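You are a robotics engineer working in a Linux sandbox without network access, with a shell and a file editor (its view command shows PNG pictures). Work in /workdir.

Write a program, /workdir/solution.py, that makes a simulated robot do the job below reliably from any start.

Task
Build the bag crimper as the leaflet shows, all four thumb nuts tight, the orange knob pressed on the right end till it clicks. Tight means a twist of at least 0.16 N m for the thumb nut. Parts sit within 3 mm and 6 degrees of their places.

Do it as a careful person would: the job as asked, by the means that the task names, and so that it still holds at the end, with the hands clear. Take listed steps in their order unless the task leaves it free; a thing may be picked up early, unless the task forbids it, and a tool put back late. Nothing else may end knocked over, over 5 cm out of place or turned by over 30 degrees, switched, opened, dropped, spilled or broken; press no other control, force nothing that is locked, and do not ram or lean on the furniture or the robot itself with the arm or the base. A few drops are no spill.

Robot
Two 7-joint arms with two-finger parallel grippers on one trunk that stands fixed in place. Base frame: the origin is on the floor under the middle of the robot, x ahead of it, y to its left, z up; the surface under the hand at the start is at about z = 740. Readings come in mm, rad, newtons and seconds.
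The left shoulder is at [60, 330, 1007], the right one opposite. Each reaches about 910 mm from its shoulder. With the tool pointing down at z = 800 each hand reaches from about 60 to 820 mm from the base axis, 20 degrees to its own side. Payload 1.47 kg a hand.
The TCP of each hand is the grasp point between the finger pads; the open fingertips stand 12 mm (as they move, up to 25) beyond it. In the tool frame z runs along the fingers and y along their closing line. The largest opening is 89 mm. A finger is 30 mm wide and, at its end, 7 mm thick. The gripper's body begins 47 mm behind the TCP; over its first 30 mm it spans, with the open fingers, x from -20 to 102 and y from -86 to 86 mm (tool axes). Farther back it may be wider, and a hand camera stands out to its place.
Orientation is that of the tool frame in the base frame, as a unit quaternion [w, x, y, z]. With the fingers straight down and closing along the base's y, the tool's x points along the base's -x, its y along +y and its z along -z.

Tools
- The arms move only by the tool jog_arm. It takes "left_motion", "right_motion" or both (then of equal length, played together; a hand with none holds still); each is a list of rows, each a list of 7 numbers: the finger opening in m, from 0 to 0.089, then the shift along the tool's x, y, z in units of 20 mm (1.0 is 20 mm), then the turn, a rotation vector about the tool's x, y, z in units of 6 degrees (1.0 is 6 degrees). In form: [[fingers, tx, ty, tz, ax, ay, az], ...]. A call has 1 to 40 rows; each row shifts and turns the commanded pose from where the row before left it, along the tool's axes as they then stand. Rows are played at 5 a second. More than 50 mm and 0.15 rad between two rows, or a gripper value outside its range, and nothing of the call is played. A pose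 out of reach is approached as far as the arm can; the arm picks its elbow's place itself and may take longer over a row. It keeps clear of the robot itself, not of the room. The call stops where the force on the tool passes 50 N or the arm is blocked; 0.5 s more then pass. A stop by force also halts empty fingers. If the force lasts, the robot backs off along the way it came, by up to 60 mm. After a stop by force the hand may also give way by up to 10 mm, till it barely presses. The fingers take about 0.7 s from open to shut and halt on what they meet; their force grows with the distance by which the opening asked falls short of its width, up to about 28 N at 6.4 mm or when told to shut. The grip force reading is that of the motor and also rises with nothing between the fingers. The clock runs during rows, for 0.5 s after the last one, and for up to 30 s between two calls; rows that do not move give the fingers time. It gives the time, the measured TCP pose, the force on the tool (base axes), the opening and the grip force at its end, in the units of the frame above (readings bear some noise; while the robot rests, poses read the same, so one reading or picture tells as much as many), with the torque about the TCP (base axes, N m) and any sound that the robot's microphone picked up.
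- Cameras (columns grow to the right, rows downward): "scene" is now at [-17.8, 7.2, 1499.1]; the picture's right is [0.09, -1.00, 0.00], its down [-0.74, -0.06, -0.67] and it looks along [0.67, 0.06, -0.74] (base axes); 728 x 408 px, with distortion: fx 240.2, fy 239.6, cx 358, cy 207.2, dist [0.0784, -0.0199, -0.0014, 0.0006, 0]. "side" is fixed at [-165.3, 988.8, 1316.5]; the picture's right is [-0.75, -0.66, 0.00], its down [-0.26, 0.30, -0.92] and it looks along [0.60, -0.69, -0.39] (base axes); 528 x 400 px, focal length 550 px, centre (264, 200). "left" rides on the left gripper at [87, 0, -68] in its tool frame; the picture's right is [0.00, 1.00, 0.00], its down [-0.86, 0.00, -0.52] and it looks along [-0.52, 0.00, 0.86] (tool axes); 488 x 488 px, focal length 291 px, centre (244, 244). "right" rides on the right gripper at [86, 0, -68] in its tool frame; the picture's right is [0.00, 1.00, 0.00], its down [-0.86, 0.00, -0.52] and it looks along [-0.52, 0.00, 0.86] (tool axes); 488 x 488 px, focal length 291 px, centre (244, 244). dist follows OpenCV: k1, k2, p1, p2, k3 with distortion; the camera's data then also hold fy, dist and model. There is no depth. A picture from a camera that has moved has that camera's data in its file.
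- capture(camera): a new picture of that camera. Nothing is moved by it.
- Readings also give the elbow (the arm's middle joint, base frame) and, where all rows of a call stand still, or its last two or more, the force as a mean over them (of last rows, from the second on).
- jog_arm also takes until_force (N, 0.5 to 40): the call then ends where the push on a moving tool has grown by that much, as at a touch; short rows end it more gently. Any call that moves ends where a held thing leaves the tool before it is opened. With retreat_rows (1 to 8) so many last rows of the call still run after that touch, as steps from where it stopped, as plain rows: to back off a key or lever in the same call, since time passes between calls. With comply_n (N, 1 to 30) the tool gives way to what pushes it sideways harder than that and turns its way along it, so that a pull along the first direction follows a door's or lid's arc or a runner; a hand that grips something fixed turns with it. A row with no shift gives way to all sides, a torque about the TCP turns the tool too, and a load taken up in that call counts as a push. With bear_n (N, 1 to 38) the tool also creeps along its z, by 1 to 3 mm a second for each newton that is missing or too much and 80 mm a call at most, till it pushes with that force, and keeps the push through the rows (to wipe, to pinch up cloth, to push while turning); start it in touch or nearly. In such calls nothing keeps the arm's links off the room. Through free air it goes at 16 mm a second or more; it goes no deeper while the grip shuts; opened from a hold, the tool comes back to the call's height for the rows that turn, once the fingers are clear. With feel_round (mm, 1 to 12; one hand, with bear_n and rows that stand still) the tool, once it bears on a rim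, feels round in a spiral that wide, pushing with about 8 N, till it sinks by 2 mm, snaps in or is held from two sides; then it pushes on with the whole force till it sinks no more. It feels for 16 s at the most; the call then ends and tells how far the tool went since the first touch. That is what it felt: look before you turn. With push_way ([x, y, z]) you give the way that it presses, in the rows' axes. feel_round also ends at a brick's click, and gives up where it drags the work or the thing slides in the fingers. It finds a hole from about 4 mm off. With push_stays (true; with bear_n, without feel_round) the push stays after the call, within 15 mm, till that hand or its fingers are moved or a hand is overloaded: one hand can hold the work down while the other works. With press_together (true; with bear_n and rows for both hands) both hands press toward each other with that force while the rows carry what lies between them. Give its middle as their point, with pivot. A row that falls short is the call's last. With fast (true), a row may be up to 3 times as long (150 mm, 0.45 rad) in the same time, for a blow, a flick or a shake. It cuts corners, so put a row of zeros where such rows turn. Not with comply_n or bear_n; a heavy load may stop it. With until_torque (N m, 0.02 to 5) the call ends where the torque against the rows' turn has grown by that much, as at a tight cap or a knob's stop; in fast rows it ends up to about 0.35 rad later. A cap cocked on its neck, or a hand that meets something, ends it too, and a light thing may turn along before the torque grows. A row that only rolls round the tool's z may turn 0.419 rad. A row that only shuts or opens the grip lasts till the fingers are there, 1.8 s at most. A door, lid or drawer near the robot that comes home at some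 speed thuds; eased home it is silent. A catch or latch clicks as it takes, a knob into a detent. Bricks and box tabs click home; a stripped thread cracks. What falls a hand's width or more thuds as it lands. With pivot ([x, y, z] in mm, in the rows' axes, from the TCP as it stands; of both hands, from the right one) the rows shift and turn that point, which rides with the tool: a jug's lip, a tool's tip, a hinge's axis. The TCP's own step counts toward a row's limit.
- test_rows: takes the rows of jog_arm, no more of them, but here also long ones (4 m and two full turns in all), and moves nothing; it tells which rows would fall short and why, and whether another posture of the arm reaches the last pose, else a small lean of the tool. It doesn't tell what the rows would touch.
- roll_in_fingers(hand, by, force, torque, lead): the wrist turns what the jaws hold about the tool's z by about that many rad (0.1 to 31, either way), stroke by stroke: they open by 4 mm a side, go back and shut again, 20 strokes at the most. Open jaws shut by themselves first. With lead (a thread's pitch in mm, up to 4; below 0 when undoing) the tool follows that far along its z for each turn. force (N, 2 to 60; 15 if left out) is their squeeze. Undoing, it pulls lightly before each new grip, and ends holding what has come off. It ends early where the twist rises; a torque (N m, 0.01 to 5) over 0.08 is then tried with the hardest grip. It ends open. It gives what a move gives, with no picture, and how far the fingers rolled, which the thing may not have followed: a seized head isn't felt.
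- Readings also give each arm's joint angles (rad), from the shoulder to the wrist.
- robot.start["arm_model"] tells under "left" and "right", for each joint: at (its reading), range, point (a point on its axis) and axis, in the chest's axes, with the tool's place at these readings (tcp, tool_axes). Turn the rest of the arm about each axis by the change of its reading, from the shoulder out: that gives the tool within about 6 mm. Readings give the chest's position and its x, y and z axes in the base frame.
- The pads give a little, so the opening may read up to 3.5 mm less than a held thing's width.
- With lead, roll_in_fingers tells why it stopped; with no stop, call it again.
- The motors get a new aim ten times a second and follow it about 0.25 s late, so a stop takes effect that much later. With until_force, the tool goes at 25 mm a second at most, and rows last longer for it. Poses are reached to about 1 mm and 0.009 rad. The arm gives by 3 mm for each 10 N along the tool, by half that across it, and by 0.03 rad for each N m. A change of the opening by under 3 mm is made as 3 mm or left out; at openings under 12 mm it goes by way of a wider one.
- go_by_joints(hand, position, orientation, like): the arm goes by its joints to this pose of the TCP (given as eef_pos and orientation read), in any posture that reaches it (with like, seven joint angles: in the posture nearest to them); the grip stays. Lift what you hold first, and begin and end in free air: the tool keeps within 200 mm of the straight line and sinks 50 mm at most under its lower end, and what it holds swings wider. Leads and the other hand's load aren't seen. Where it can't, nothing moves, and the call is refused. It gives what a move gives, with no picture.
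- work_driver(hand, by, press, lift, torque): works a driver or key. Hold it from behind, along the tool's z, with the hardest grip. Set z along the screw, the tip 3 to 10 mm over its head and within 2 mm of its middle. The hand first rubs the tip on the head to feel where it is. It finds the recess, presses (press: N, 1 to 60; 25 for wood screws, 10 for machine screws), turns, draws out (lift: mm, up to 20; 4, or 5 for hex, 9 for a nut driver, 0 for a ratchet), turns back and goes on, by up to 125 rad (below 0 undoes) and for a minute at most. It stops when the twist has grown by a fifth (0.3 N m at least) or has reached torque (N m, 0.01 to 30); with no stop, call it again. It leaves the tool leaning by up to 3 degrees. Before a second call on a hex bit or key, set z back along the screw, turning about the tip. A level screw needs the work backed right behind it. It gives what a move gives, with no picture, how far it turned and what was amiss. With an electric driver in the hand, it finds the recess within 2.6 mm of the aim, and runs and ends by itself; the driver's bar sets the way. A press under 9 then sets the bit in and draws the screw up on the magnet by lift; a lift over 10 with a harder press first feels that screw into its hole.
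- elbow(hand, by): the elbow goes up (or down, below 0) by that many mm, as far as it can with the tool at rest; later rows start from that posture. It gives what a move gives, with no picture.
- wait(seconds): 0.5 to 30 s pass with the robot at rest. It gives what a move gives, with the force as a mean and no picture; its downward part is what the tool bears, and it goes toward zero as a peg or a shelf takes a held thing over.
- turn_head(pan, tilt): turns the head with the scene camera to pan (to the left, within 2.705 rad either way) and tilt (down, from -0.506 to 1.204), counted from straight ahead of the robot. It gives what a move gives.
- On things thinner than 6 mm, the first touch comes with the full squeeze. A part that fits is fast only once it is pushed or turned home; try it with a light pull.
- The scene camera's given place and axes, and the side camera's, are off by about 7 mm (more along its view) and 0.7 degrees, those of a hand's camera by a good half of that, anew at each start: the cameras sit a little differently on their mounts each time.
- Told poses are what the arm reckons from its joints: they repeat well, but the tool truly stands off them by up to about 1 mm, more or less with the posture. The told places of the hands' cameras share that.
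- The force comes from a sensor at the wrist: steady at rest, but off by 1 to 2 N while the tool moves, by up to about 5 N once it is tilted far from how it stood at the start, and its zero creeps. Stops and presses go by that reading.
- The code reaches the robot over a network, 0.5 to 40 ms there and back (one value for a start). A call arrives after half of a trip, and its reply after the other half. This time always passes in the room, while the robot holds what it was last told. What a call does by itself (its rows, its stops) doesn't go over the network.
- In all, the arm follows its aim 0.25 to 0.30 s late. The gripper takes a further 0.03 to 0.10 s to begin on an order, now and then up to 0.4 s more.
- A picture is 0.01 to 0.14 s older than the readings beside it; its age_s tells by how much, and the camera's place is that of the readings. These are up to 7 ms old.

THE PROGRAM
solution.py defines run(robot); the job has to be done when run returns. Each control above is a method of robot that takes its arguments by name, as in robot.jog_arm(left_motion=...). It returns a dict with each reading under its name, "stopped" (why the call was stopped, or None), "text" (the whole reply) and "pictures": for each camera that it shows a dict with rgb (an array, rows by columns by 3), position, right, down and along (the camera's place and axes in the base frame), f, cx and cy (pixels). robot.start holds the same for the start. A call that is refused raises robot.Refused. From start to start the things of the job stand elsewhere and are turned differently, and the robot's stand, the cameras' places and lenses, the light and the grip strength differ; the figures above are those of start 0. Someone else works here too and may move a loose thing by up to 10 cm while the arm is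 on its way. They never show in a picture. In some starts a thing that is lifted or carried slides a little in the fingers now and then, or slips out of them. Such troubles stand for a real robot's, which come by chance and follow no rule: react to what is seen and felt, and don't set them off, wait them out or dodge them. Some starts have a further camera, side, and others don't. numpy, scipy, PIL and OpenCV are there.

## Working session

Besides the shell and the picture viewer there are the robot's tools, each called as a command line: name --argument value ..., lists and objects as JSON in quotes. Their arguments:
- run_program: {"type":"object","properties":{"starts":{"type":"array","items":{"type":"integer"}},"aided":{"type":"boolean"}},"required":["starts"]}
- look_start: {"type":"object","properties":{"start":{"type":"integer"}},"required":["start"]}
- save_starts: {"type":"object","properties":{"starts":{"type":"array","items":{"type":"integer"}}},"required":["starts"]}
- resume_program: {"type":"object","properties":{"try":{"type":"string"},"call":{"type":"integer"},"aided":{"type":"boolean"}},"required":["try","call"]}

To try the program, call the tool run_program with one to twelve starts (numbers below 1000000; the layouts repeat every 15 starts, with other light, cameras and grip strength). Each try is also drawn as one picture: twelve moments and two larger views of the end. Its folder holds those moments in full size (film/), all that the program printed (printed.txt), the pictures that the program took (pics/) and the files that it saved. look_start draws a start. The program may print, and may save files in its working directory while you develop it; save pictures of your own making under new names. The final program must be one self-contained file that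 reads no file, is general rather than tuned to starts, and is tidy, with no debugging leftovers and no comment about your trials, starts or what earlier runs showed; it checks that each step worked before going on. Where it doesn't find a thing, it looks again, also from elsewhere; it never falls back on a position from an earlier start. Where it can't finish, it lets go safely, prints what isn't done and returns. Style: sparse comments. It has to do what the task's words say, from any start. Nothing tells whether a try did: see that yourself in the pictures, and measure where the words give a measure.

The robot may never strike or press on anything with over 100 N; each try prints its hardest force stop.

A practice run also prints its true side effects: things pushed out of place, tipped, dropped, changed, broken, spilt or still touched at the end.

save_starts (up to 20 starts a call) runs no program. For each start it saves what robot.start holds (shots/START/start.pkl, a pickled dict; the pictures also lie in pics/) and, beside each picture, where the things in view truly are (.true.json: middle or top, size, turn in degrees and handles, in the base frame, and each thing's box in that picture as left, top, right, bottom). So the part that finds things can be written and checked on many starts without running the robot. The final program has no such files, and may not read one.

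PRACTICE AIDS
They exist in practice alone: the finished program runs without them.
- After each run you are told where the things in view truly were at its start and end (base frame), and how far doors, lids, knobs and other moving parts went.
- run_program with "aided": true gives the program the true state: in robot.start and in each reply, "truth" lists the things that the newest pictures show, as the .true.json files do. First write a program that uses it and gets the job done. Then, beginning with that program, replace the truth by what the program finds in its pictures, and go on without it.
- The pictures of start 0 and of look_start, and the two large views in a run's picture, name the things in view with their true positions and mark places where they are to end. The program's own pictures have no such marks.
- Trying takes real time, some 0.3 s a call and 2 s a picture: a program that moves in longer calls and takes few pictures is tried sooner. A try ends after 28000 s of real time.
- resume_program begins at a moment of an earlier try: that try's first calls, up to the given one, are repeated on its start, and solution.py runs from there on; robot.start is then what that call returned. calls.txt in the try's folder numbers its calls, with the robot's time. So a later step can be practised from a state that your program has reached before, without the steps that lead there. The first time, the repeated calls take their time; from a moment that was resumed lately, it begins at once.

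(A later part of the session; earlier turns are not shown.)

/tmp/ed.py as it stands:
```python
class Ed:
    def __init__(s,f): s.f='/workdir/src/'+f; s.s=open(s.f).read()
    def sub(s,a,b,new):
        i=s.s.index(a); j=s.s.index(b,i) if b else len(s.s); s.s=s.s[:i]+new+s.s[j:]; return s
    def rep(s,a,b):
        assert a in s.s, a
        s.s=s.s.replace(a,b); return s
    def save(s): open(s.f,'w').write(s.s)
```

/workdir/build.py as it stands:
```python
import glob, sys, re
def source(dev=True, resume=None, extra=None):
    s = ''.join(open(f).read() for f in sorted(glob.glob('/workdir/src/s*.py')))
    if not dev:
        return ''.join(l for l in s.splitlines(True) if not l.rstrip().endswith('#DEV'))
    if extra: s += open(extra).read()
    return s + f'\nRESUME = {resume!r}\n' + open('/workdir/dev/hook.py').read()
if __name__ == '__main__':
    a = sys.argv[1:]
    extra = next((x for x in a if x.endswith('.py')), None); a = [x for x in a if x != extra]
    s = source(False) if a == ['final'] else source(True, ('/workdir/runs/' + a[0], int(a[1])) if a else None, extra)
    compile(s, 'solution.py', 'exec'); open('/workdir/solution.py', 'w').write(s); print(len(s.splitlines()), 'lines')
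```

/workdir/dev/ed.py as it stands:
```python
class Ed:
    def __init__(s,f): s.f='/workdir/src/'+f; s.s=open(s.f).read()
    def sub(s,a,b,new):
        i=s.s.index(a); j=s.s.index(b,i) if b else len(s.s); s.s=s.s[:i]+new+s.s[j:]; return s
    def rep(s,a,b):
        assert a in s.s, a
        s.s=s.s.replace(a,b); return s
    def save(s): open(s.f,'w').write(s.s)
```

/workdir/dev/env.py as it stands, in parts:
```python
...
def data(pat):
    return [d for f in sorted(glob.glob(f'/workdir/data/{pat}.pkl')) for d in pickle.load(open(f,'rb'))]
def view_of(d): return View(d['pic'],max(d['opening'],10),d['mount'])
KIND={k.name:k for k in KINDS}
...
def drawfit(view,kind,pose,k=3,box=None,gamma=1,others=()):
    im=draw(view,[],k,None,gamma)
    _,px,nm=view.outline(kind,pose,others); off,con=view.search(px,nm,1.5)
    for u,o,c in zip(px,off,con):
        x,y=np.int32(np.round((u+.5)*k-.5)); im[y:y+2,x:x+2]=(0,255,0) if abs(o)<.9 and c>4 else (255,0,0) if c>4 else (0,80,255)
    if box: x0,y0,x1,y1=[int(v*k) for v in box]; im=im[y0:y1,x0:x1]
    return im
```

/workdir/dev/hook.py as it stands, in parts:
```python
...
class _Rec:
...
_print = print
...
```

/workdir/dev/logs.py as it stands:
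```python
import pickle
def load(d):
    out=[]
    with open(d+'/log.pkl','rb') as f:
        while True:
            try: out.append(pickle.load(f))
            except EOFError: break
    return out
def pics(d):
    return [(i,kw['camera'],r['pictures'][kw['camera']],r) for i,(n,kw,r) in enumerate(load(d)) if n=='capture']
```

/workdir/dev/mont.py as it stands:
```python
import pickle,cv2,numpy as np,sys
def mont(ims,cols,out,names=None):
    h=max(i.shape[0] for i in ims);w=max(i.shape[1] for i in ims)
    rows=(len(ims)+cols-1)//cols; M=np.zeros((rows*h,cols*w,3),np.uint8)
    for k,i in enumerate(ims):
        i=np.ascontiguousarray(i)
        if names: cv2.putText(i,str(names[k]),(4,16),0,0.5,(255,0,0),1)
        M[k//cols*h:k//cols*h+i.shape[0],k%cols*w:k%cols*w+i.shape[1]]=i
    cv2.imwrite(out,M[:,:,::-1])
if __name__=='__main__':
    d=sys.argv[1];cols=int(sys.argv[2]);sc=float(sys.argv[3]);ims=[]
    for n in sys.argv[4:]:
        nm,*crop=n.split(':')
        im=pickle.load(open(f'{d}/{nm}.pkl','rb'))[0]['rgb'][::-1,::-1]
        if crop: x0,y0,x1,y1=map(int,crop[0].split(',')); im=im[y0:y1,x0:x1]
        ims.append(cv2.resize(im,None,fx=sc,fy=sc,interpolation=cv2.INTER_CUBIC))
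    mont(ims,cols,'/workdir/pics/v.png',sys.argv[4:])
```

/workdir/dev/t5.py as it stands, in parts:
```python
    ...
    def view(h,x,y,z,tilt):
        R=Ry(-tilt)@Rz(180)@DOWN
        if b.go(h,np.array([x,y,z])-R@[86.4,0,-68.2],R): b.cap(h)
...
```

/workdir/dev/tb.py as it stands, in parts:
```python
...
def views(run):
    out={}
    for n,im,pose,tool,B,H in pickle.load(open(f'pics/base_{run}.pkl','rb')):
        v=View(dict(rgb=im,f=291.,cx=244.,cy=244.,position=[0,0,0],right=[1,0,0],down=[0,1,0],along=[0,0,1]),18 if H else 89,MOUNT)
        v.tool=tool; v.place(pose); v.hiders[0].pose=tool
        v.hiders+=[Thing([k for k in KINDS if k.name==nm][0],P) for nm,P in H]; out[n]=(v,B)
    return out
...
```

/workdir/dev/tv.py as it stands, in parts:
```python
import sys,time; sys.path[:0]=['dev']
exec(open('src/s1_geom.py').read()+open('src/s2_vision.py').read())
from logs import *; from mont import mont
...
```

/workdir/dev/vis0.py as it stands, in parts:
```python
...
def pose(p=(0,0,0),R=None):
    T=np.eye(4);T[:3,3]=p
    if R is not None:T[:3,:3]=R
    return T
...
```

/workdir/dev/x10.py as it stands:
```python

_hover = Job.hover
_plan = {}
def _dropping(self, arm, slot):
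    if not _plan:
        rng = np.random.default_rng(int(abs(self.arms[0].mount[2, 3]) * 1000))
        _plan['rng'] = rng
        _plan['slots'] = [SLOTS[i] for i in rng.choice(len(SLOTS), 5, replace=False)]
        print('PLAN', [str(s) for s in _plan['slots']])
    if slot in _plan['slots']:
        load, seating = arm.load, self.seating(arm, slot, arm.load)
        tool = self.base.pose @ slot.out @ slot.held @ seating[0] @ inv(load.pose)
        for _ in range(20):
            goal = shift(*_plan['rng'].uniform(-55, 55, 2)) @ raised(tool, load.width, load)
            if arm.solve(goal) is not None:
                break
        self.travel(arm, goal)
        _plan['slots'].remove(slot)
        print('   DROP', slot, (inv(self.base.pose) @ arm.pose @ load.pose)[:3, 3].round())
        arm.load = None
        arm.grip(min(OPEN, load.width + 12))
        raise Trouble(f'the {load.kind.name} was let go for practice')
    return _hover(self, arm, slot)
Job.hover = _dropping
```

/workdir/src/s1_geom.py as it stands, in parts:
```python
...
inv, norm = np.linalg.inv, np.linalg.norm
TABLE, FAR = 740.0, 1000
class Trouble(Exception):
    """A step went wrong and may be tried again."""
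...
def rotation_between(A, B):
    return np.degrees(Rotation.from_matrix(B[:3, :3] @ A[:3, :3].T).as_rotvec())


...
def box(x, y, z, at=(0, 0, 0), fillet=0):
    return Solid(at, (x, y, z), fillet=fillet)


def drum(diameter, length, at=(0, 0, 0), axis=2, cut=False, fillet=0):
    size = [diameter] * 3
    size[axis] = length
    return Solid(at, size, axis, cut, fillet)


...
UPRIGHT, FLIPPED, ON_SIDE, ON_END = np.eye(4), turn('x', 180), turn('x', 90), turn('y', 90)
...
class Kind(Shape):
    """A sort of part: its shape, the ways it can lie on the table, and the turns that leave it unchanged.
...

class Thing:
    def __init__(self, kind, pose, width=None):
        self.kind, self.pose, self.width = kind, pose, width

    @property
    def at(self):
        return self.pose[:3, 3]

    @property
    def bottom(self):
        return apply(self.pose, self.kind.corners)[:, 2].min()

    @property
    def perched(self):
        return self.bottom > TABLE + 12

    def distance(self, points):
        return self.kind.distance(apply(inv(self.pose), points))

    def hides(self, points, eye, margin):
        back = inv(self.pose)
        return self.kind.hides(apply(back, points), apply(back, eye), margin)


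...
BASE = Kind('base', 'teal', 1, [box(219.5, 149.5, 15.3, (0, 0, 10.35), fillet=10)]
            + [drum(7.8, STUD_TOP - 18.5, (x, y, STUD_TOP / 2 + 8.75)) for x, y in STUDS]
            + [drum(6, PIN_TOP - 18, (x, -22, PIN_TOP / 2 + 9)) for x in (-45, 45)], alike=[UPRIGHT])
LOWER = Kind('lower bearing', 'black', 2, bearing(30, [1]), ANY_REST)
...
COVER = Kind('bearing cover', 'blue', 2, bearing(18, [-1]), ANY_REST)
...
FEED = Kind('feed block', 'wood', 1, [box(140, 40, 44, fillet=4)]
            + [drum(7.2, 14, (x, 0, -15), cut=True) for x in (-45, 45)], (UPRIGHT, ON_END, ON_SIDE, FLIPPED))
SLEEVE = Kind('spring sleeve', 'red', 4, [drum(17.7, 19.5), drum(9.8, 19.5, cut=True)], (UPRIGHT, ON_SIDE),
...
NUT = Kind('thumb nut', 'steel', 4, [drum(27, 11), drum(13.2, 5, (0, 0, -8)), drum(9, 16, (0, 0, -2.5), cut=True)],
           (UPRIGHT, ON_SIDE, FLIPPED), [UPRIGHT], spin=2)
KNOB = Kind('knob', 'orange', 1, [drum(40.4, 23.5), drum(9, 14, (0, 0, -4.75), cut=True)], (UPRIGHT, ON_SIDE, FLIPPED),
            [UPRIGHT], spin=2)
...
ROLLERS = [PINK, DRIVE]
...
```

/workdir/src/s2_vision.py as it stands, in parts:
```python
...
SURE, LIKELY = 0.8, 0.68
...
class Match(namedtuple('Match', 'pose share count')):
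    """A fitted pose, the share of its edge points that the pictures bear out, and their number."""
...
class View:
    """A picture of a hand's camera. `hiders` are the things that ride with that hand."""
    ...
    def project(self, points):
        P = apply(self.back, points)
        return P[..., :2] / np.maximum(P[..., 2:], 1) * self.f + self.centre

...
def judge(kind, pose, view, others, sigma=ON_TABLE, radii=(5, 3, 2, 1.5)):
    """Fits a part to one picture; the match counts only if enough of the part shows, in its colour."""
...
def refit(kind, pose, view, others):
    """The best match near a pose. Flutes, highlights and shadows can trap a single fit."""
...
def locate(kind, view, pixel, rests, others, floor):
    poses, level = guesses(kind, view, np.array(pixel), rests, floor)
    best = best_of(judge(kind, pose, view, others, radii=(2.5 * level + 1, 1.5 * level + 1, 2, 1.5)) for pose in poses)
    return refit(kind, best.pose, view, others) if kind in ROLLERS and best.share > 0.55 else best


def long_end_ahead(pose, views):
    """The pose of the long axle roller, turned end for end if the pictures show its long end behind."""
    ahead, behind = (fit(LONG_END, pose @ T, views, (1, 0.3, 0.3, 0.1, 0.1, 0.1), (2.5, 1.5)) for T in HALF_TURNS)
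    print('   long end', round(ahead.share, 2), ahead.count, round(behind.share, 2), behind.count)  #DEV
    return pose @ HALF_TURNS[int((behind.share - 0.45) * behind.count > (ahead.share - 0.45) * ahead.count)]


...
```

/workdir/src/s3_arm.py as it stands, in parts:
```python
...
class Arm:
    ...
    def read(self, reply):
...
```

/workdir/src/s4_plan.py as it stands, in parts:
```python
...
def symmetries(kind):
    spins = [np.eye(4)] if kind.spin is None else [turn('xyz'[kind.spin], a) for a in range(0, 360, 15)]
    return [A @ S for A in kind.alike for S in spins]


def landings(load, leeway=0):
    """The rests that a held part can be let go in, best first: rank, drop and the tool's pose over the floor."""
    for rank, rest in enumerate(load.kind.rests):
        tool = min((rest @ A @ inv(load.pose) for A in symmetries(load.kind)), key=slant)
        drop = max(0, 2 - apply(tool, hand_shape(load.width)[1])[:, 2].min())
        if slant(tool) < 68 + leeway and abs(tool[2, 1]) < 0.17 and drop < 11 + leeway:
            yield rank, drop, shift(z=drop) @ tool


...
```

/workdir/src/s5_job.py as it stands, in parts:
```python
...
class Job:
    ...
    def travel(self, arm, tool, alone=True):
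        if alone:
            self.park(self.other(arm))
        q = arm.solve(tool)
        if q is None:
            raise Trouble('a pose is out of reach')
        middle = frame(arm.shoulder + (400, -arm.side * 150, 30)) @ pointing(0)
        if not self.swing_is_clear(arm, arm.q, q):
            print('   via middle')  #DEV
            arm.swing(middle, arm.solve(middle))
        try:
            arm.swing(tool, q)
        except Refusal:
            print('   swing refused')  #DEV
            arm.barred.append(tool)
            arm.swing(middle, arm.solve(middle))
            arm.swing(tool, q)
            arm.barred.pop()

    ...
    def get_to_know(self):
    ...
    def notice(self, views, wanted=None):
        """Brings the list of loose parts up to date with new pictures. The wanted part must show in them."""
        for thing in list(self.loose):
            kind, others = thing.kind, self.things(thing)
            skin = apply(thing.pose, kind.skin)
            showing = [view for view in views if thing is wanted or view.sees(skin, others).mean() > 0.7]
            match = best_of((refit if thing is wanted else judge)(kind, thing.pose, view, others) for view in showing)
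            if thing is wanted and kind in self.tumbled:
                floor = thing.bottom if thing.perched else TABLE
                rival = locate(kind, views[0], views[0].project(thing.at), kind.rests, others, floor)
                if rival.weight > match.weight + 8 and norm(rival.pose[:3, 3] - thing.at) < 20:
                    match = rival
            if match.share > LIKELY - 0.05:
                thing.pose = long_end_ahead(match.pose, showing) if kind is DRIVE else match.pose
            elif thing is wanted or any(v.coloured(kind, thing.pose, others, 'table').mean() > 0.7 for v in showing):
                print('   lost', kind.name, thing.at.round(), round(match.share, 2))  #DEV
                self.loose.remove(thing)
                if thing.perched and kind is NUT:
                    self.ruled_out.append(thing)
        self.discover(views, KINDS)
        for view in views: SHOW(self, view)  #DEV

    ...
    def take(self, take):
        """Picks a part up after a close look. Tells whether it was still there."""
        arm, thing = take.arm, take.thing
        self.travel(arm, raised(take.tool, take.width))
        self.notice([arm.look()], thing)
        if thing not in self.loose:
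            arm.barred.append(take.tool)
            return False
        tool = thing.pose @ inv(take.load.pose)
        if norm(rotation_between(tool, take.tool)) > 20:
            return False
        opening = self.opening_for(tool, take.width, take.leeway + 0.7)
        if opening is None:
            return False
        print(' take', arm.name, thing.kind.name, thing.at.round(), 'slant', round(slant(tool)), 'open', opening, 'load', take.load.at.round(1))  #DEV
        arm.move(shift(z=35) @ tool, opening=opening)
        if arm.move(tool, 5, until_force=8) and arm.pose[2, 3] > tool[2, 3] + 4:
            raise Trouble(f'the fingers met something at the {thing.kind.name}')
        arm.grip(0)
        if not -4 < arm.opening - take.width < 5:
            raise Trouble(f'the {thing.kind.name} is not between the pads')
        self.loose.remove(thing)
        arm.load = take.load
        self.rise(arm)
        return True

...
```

```bash
cd /workdir && python - <<'E'
import sys; sys.path[:0]=['/workdir/dev']
import logs, mont, numpy as np
ims=[];lab=[]
for run,ns in (('021_start56',[313,357,363,365]),('021_start59',[168,174])):
    L=logs.load('/workdir/runs/'+run)
    for n in ns:
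        while L[n][0]!='capture': n-=1
        ims.append(L[n][2]['pictures'][L[n][1]['camera']]['rgb']); lab.append(n)
mont.mont(ims,3,'/workdir/pics/v.png',lab)
E
python build.py dev/x10.py; git -C /workdir status 2>/dev/null | head -1; grep -E "^\[(31[0-9]|32[0-9]|33[0-9]|34[0-9]|35[0-9]|36[0-6])\]" runs/021_start56/dev.txt | cut -c1-150
```

```text
1839 lines
[311]    found feed block [644. -50. 760.] 129 [-0.  1. -0.] 0.82
[313]  take right feed block [649. -50. 760.] slant 0 open 68.0 load [-0.   0.  23.4]
[318]    load 0.09 1.0 change [  5.5  -0.  -16.6] [  0.  -10.2  -0.1] open 44.1
[318]  set down feed block [360. -10. 762.] [0. 1. 0.] slant 10
[325]  take right feed block [359.  -9. 760.] slant 30 open 68.0 load [-5.   0.  22.1]
[327]    stop stopped in row 6 (right hand): the force on the tool changed by as muc [-0.5  0.3  0. ] [ -0.3   1.2 -21.3]
[327] the fingers met something at the feed block
[331] SLOT feed block at 0, -22
[333]  take right feed block [384. -10. 760.] slant 30 open 68.0 load [-5.   0.  22.1]
[338]    load 0.72 0.72 change [-0.2  0.1  0.4] [ 0.  -0.1  0.1] open 43.5
[338]  set down feed block [360. -10. 810.] [1. 0. 0.] slant 60
[341]    stop stopped in row 2 (right hand): the force on the tool changed by as muc [ 0.  -0.3 -1.7] [ -1.7  -2.5 -21.8]
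[345]  take right feed block [362. -10. 810.] slant 30 open 64.0 load [30.   0.  65.9]
[350]    load 0.97 0.97 change [-0.3  0.   0.3] [-0.1  0.   0.3] open 39.6
[350]  set down feed block [360. -10. 762.] [-0. -0.  1.] slant 60
[353]    stop stopped in row 8 (right hand): the force on the tool changed by as muc [-1.1  0.2  0.2] [-0.5  0.1 -2.2]
[357]  take right feed block [360. -11. 762.] slant 0 open 64.0 load [ 0.   0.  25.9]
[363]    load 0.99 0.99 change [0.  0.  0.6] [-0.   0.2  0.2] open 39.6
[363]    base fit 0.82 412 [561.7 -42.5 739.8] [0.02 0.07] 70.8
[365]    load 0.99 0.99 change [ 0. -0.  0.] [-0.  -0.1 -0. ] open 39.6
[365]    base fit 0.84 198 [562.2 -42.8 740.1] [-0.01  0.12] 70.91
[365]    off [ 0.6 -1.1  0.5] [ 0.  -0.1 -0.1] drop 6
[366]    stop stopped in row 9 (right hand): the force on the tool changed by as muc [0.4 0.  0. ] [-0.4  0.2 -5.4]
[366]    caught at 11.7 of 12
```

View /workdir/pics/v.png

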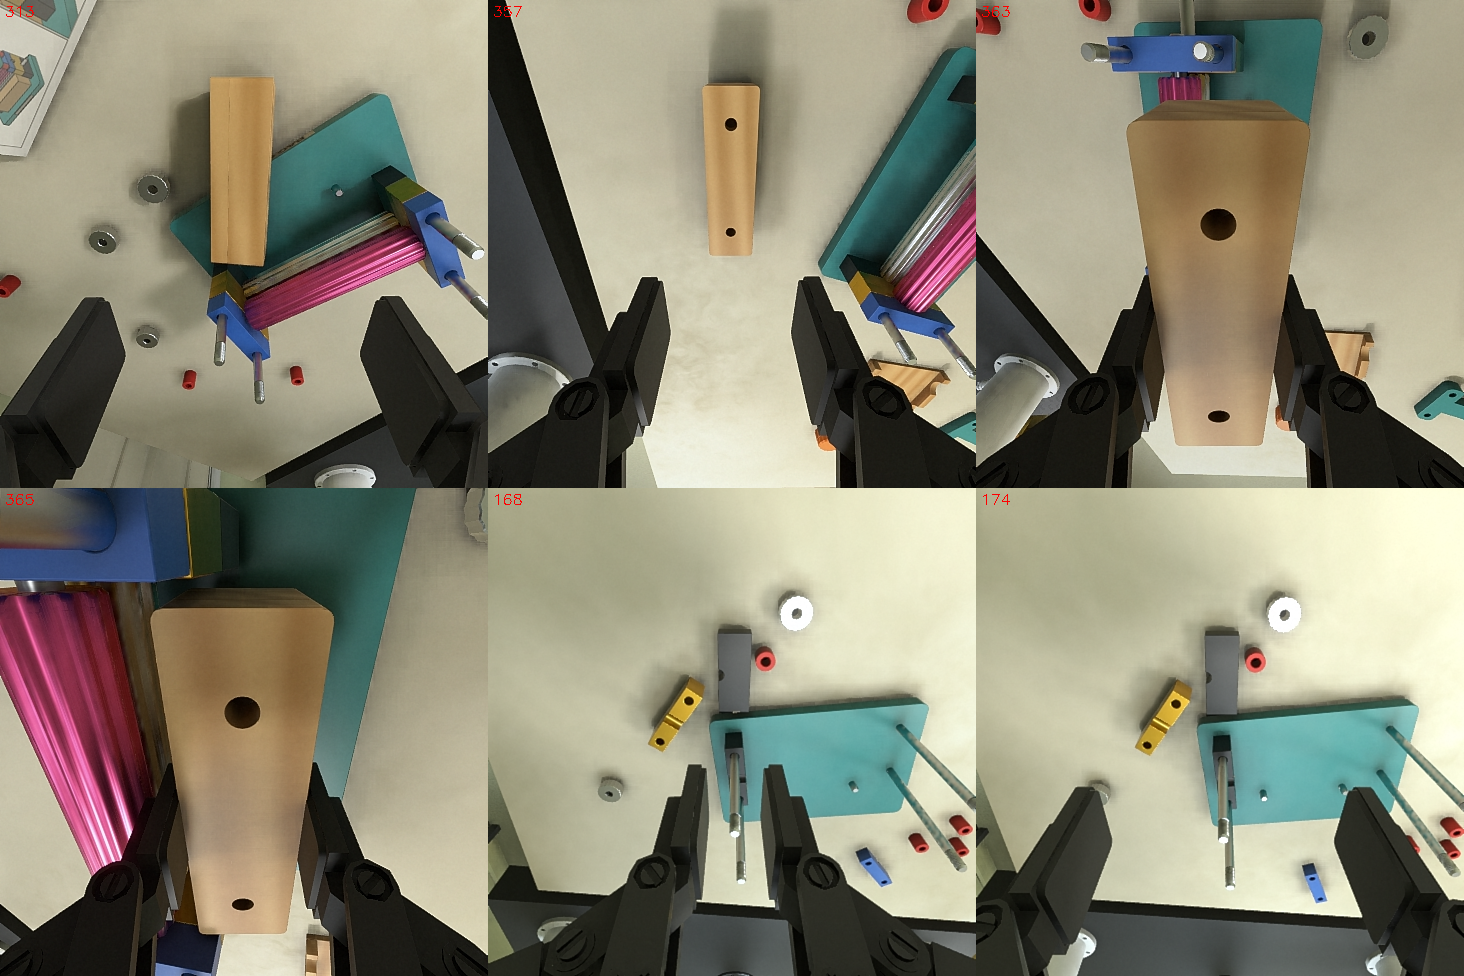

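```bash
cd /workdir && cat > dev/t42.py <<'E'
exec(open('/workdir/dev/env.py').read())
L=logs.load('/workdir/runs/021_start56')
class R:
    class Refused(Exception): pass
import io,contextlib
_R=_Rec(R,L[:40],False); job=Job(_R)
with contextlib.redirect_stdout(io.StringIO()): job.get_to_know()
ims=[]
for dia in (7.2,7.8,8.4,9):
  K=Kind('feed block', 'wood', 1, [box(140, 40, 44, fillet=4)] + [drum(dia, 14, (x, 0, -15), cut=True) for x in (-45, 45)], (UPRIGHT, ON_END, ON_SIDE, FLIPPED)); K.telling=45
  for n in (357,385):
    cam=L[n][1]['camera']; arm=job.arms[cam=='right']
    v=View(L[n][2]['pictures'][cam],89,arm.mount)
    up=locate(K,v,v.project(np.array([360,-10,762.])),K.rests[:1],[],TABLE)
    m=locate(K,v,v.project(np.array([360,-10,762.])),K.rests,[],TABLE)
    f=judge(K,up.pose@FLIPPED,v,[])
    _print(dia,n,[(round(x.share,2),x.count,round(x.weight,1),x.pose[2,:3].round()) for x in (up,m,f)])
    if n==357 and dia in (7.2,8.4): ims.append(drawfit(v,K,f.pose,3,(190,70,300,270)))
mont(ims,2,'/workdir/pics/v.png')
E
python dev/t42.py | sed 's/np.float64//g; s/array//g'
```

```text
7.2 357 [((1.0), 93, (41.8), ([0., 0., 1.])), ((1.0), 93, (41.8), ([0., 0., 1.])), ((0.79), 133, (31.8), ([ 0., -0., -1.]))]
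7.2 385 [((1.0), 93, (41.8), ([ 0., -0.,  1.])), ((1.0), 93, (41.8), ([ 0., -0.,  1.])), ((0.83), 133, (37.8), ([ 0., -0., -1.]))]
7.8 357 [((1.0), 93, (41.8), ([0., 0., 1.])), ((0.97), 133, (55.8), ([ 0., -0., -1.])), ((0.97), 133, (55.8), ([ 0., -0., -1.]))]
7.8 385 [((1.0), 93, (41.8), ([ 0., -0.,  1.])), ((0.99), 133, (58.8), ([ 0., -0., -1.])), ((0.99), 133, (58.8), ([ 0., -0., -1.]))]
8.4 357 [((1.0), 93, (41.8), ([0., 0., 1.])), ((1.0), 133, (59.8), ([ 0., -0., -1.])), ((1.0), 133, (59.8), ([ 0., -0., -1.]))]
8.4 385 [((1.0), 93, (41.8), ([ 0., -0.,  1.])), ((1.0), 133, (59.8), ([ 0., -0., -1.])), ((1.0), 133, (59.8), ([ 0., -0., -1.]))]
9 357 [((1.0), 93, (41.8), ([0., 0., 1.])), ((1.0), 133, (59.8), ([ 0., -0., -1.])), ((1.0), 133, (59.8), ([ 0., -0., -1.]))]
9 385 [((1.0), 93, (41.8), ([ 0., -0.,  1.])), ((1.0), 133, (59.8), ([ 0.,  0., -1.])), ((1.0), 133, (59.8), ([ 0., -0., -1.]))]
```

View /workdir/pics/v.png

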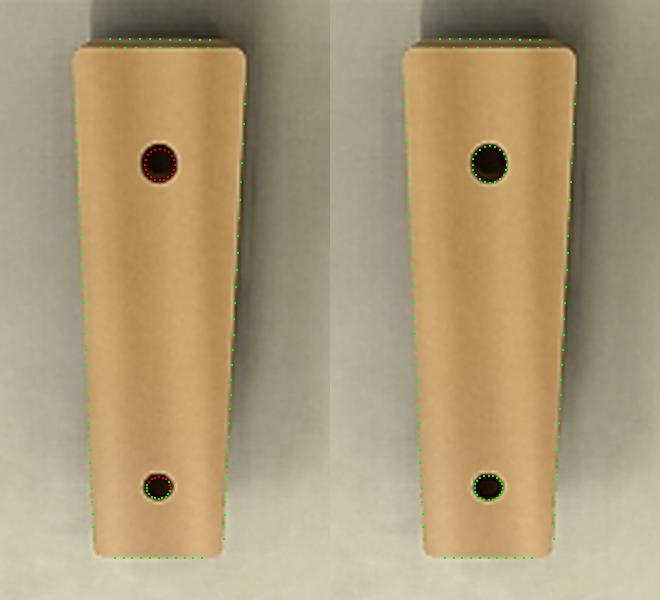

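```bash
cd /workdir && cat > /tmp/e3.py <<'E'
from ed import Ed
Ed('s1_geom.py').rep("drum(7.2, 14, (x, 0, -15)", "drum(8.6, 14, (x, 0, -15)").save()
(Ed('s5_job.py')
 .rep("""            raise Trouble(f'the fingers met something at the {thing.kind.name}')
""", """            arm.barred.append(tool)
            self.loose = [t for t in self.loose if t is thing or t.kind in ROLLERS or norm(t.at - thing.at) > 130]
            raise Trouble(f'the fingers met something at the {thing.kind.name}')
""").save())
E
PYTHONPATH=dev python /tmp/e3.py; ls data; cat > dev/t43.py <<'E'
exec(open('/workdir/dev/env.py').read())
import collections
res=collections.defaultdict(list)
for d in data('01[89]_*')+data('020_start45'):
    if d['load'] or d['n']<23: continue
    v=None
    things=[Thing(KIND[k],p) for k,p in d['loose']]
    for t in things:
        if t.kind in (LOWER,COVER,NUT,KNOB,FEED) and t.pose[2,2]>.9 and len(res[t.kind.name])<40:
            v=v or view_of(d)
            if norm((v.tool[:3,3]-t.at)[:2])<25:
                o=[x for x in things if x is not t]
                a=refit(t.kind,t.pose,v,o)
                if a.share<.68: continue
                b=locate(t.kind,v,v.project(t.at),t.kind.rests[-1:],o,TABLE)
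                c=locate(t.kind,v,v.project(t.at),t.kind.rests[:1],o,TABLE)
                res[t.kind.name].append((a.weight-b.weight,c.weight-b.weight))
for k,r in res.items():
    r=np.array(r); _print(k,len(r),np.percentile(r[:,0],(0,10,50,90)).round(),np.percentile(r[:,1],(0,10,50,90)).round())
E
time python dev/t43.py
```

```text
012_start0.pkl
012_start13.pkl
012_start2.pkl
012_start3.pkl
012_start5.pkl
013_start0.pkl
013_start1.pkl
013_start14.pkl
013_start2.pkl
013_start3.pkl
013_start5.pkl
014_start0.pkl
014_start1.pkl
014_start11.pkl
014_start12.pkl
014_start14.pkl
014_start2.pkl
014_start3.pkl
014_start5.pkl
014_start7.pkl
018_start16.pkl
018_start17.pkl
018_start18.pkl
018_start19.pkl
018_start21.pkl
018_start22.pkl
018_start23.pkl
018_start24.pkl
018_start25.pkl
018_start26.pkl
018_start27.pkl
018_start29.pkl
019_start32.pkl
020_start45.pkl
feed block 23 [ 8. 10. 17. 20.] [ 2.  9. 17. 20.]
knob 17 [10. 11. 13. 15.] [ 8.  9. 11. 11.]
bearing cover 40 [-1.  2.  3.  5.] [-1.  2.  3.  5.]
lower bearing 40 [ 6.  8.  9. 12.] [ 6.  8.  9. 12.]
thumb nut 40 [ 2.  6. 14. 18.] [ 2.  5. 14. 18.]
real	0m48.002s
user	0m42.177s
sys	0m3.803s
```

```bash
cd /workdir && cat > dev/t44.py <<'E'
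exec(open('/workdir/dev/env.py').read())
import collections
cnt=collections.Counter(); ims=[]; lab=[]
for d in data('01[89]_*')+data('020_start45'):
    if d['load'] or d['n']<23: continue
    v=None
    things=[Thing(KIND[k],p) for k,p in d['loose']]
    for t in things:
        up=t.pose[2,2]>.9
        if len(t.kind.rests)>1 and (not up or cnt[t.kind.name]<25):
            v=v or view_of(d)
            if norm(np.cross(v.tool[:3,2],t.at-v.tool[:3,3]))<(25 if up else 140) and norm((t.at-v.tool[:3,3])[:2])<(25 if up else 30):
                o=[x for x in things if x is not t]+[Thing(BASE,d['base'])]
                a=refit(t.kind,t.pose,v,o)
                if a.share<.63: continue
                cnt[t.kind.name]+=up
                b=locate(t.kind,v,v.project(t.at),t.kind.rests,o,TABLE)
                if b.pose is None: continue
                other=not any(norm(rotation_between(a.pose@A,b.pose))<20 for A in symmetries(t.kind))
                f=judge(t.kind,a.pose@FLIPPED,v,o)
                if (other and b.weight>a.weight) or (not up and t.kind in (LOWER,COVER)):
                    _print(d['run'],d['n'],t.kind.name,t.pose[2,:3].round(),round(a.weight,1),round(a.share,2),'rival',other,b.pose[2,:3].round(),round(b.weight,1),round(b.share,2),'flip',round(f.weight,1))
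                    x,y=v.project(t.at).clip(70,418); ims.append(cv2.resize(np.uint8(v.image[int(y)-70:int(y)+70,int(x)-70:int(x)+70]),None,fx=1.5,fy=1.5)); lab.append(d['n'])
_print(cnt); mont(ims[:21],7,'/workdir/pics/v.png',lab)
E
time python dev/t44.py | cut -c1-150
```

```text
018_start22 151 bearing cover [ 0. -0.  1.] 55.8 1.0 rival True [-0.  0. -1.] 57.0 0.93 flip 57.0
018_start22 894 thumb nut [0. 1. 0.] 19.2 0.73 rival True [0. 0. 1.] 28.6 0.88 flip -0.5
Counter({'double bearing': np.int64(25), 'lower bearing': np.int64(25), 'bearing cover': np.int64(25), 'spring sleeve': np.int64(25), 'thumb nut': np.
real	1m31.782s
user	1m20.542s
sys	0m3.803s
```

View /workdir/pics/v.png

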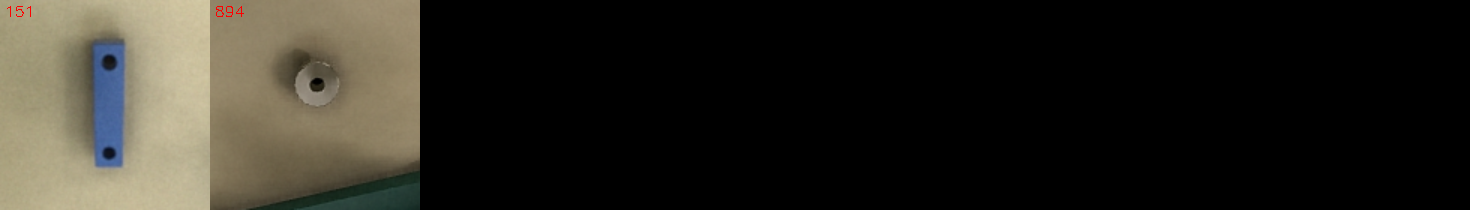

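```bash
cd /workdir && cat > /tmp/e4.py <<'E'
from ed import Ed
(Ed('s5_job.py')
 .rep("""                floor = thing.bottom if thing.perched else TABLE
                rival = locate(kind, views[0], views[0].project(thing.at), kind.rests, others, floor)
                if rival.weight > match.weight + 8 and norm(rival.pose[:3, 3] - thing.at) < 20:
                    match = rival
""", """                match = max(match, rival(thing, showing[0], others), key=lambda m: m.count * (m.share - LIKELY))
""").save())
(Ed('s2_vision.py')
 .rep("""def long_end_ahead(pose, views):
""", """def rival(thing, view, others):
    \"\"\"The best match where a part lies, whichever way up.\"\"\"
    kind = thing.kind
    match = locate(kind, view, view.project(thing.at), kind.rests, others, thing.bottom if thing.perched else TABLE)
    if match.share < LIKELY or norm(match.pose[:3, 3] - thing.at) > 20:
        return Match(None, 0, 1000)
    poses = (match.pose @ A for A in symmetries(kind))
    return match._replace(pose=min(poses, key=lambda pose: norm(rotation_between(pose, thing.pose))))


def long_end_ahead(pose, views):
""").save())
E
PYTHONPATH=dev python /tmp/e4.py; grep -n "def symmetries" -A3 src/*.py; grep -n "def notice" -A22 src/s5_job.py
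```

```text
src/s4_plan.py:93:def symmetries(kind):
src/s4_plan.py-94-    spins = [np.eye(4)] if kind.spin is None else [turn('xyz'[kind.spin], a) for a in range(0, 360, 15)]
src/s4_plan.py-95-    return [A @ S for A in kind.alike for S in spins]
src/s4_plan.py-96-
206:    def notice(self, views, wanted=None):
207-        """Brings the list of loose parts up to date with new pictures. The wanted part must show in them."""
208-        for thing in list(self.loose):
209-            kind, others = thing.kind, self.things(thing)
210-            skin = apply(thing.pose, kind.skin)
211-            showing = [view for view in views if thing is wanted or view.sees(skin, others).mean() > 0.7]
212-            match = best_of((refit if thing is wanted else judge)(kind, thing.pose, view, others) for view in showing)
213-            if thing is wanted and kind in self.tumbled:
214-                match = max(match, rival(thing, showing[0], others), key=lambda m: m.count * (m.share - LIKELY))
215-            if match.share > LIKELY - 0.05:
216-                thing.pose = long_end_ahead(match.pose, showing) if kind is DRIVE else match.pose
217-            elif thing is wanted or any(v.coloured(kind, thing.pose, others, 'table').mean() > 0.7 for v in showing):
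218-                print('   lost', kind.name, thing.at.round(), round(match.share, 2))  #DEV
219-                self.loose.remove(thing)
220-                if thing.perched and kind is NUT:
221-                    self.ruled_out.append(thing)
222-        self.discover(views, KINDS)
223-        for view in views: SHOW(self, view)  #DEV
224-
225-    def search(self, kind, found):
226-        """Looks over the whole table, from other places each time, till found() holds."""
227-        for _ in range(3):
228-            if not found():
```

```bash
cd /workdir && cat > /tmp/e5.py <<'E'
from ed import Ed
(Ed('s5_job.py')
 .rep("""match = max(match, rival(thing, showing[0], others), key=lambda m: m.count * (m.share - LIKELY))""",
      """match = best_way_up(thing, match, views[0], others)""").save())
s=open('/workdir/src/s2_vision.py').read()
a=s.index('def rival('); b=s.index('def long_end_ahead')
s=s[:a]+'''def best_way_up(thing, match, view, others):
    """This match of a part, or a better one that has it lying another way."""
    rests, floor = (thing.kind.rests, thing.bottom) if thing.perched else (thing.kind.lies, TABLE)
    rival = locate(thing.kind, view, view.project(thing.at), rests, others, floor)
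    if (rival.share < LIKELY or norm(rival.pose[:3, 3] - thing.at) > 20
            or rival.count * (rival.share - LIKELY) < match.count * (match.share - LIKELY)):
        return match
    poses = (rival.pose @ A for A in symmetries(thing.kind))
    return rival._replace(pose=min(poses, key=lambda pose: norm(rotation_between(pose, thing.pose))))


'''+s[b:]
open('/workdir/src/s2_vision.py','w').write(s)
s=open('/workdir/src/s4_plan.py').read()
a=s.index('def symmetries'); b=s.index('def landings'); sym=s[a:b]
open('/workdir/src/s4_plan.py','w').write(s[:a]+s[b:])
Ed('s1_geom.py').rep("class Thing:\n", sym+"class Thing:\n").save()
E
PYTHONPATH=dev python /tmp/e5.py; python build.py dev/x10.py; python -m pyflakes solution.py 2>&1 | head; for r in 021_start55 021_start59 021_start48; do python dev/replay.py $r dev/x10.py 2>&1 | tail -4 | cut -c1-160; done
```

```text
1849 lines
python3.13: No module named pyflakes
[50]    found thumb nut [770. -64. 751.] 0 [-0. -0.  1.] 0.93
[50]  take right spring sleeve [633. -11. 750.] slant 0 open 41.7 load [ 0.   0.  18.2]
[51] REPLAY DIVERGED at 51 go_by_joints jog_arm
[51] END sim 102.0 real 28 cpu 27
[182]    found thumb nut [672.  47. 750.] 0 [ 0. -0.  1.] 0.94
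[182] SLOT lower bearing at 85, 22
[184] REPLAY DIVERGED at 184 capture go_by_joints
[184] END sim 324.7 real 60 cpu 59
[94]    found lower bearing [357.  50. 755.] 161 [-0.  0.  1.] 0.99
[94] SLOT lower bearing at 85, 22
[96] REPLAY END; next capture
[96] END sim 168.2 real 25 cpu 24
```

```bash
cd /workdir && (python dev/replay.py 019_start30 2>&1 | tail -3 | cut -c1-160) & (cd /workdir; python dev/replay.py 019_start34 2>&1 | tail -3 | cut -c1-160); wait
```

```text
[415] SLOT thumb nut at 85, 50
[417] REPLAY DIVERGED at 417 go_by_joints capture
[417] END sim 783.5 real 45 cpu 41
[191]    down [ 0.1 -0.2 -2.8] 13.5
[194] REPLAY DIVERGED at 194 jog_arm capture
[194] END sim 362.3 real 49 cpu 42
```

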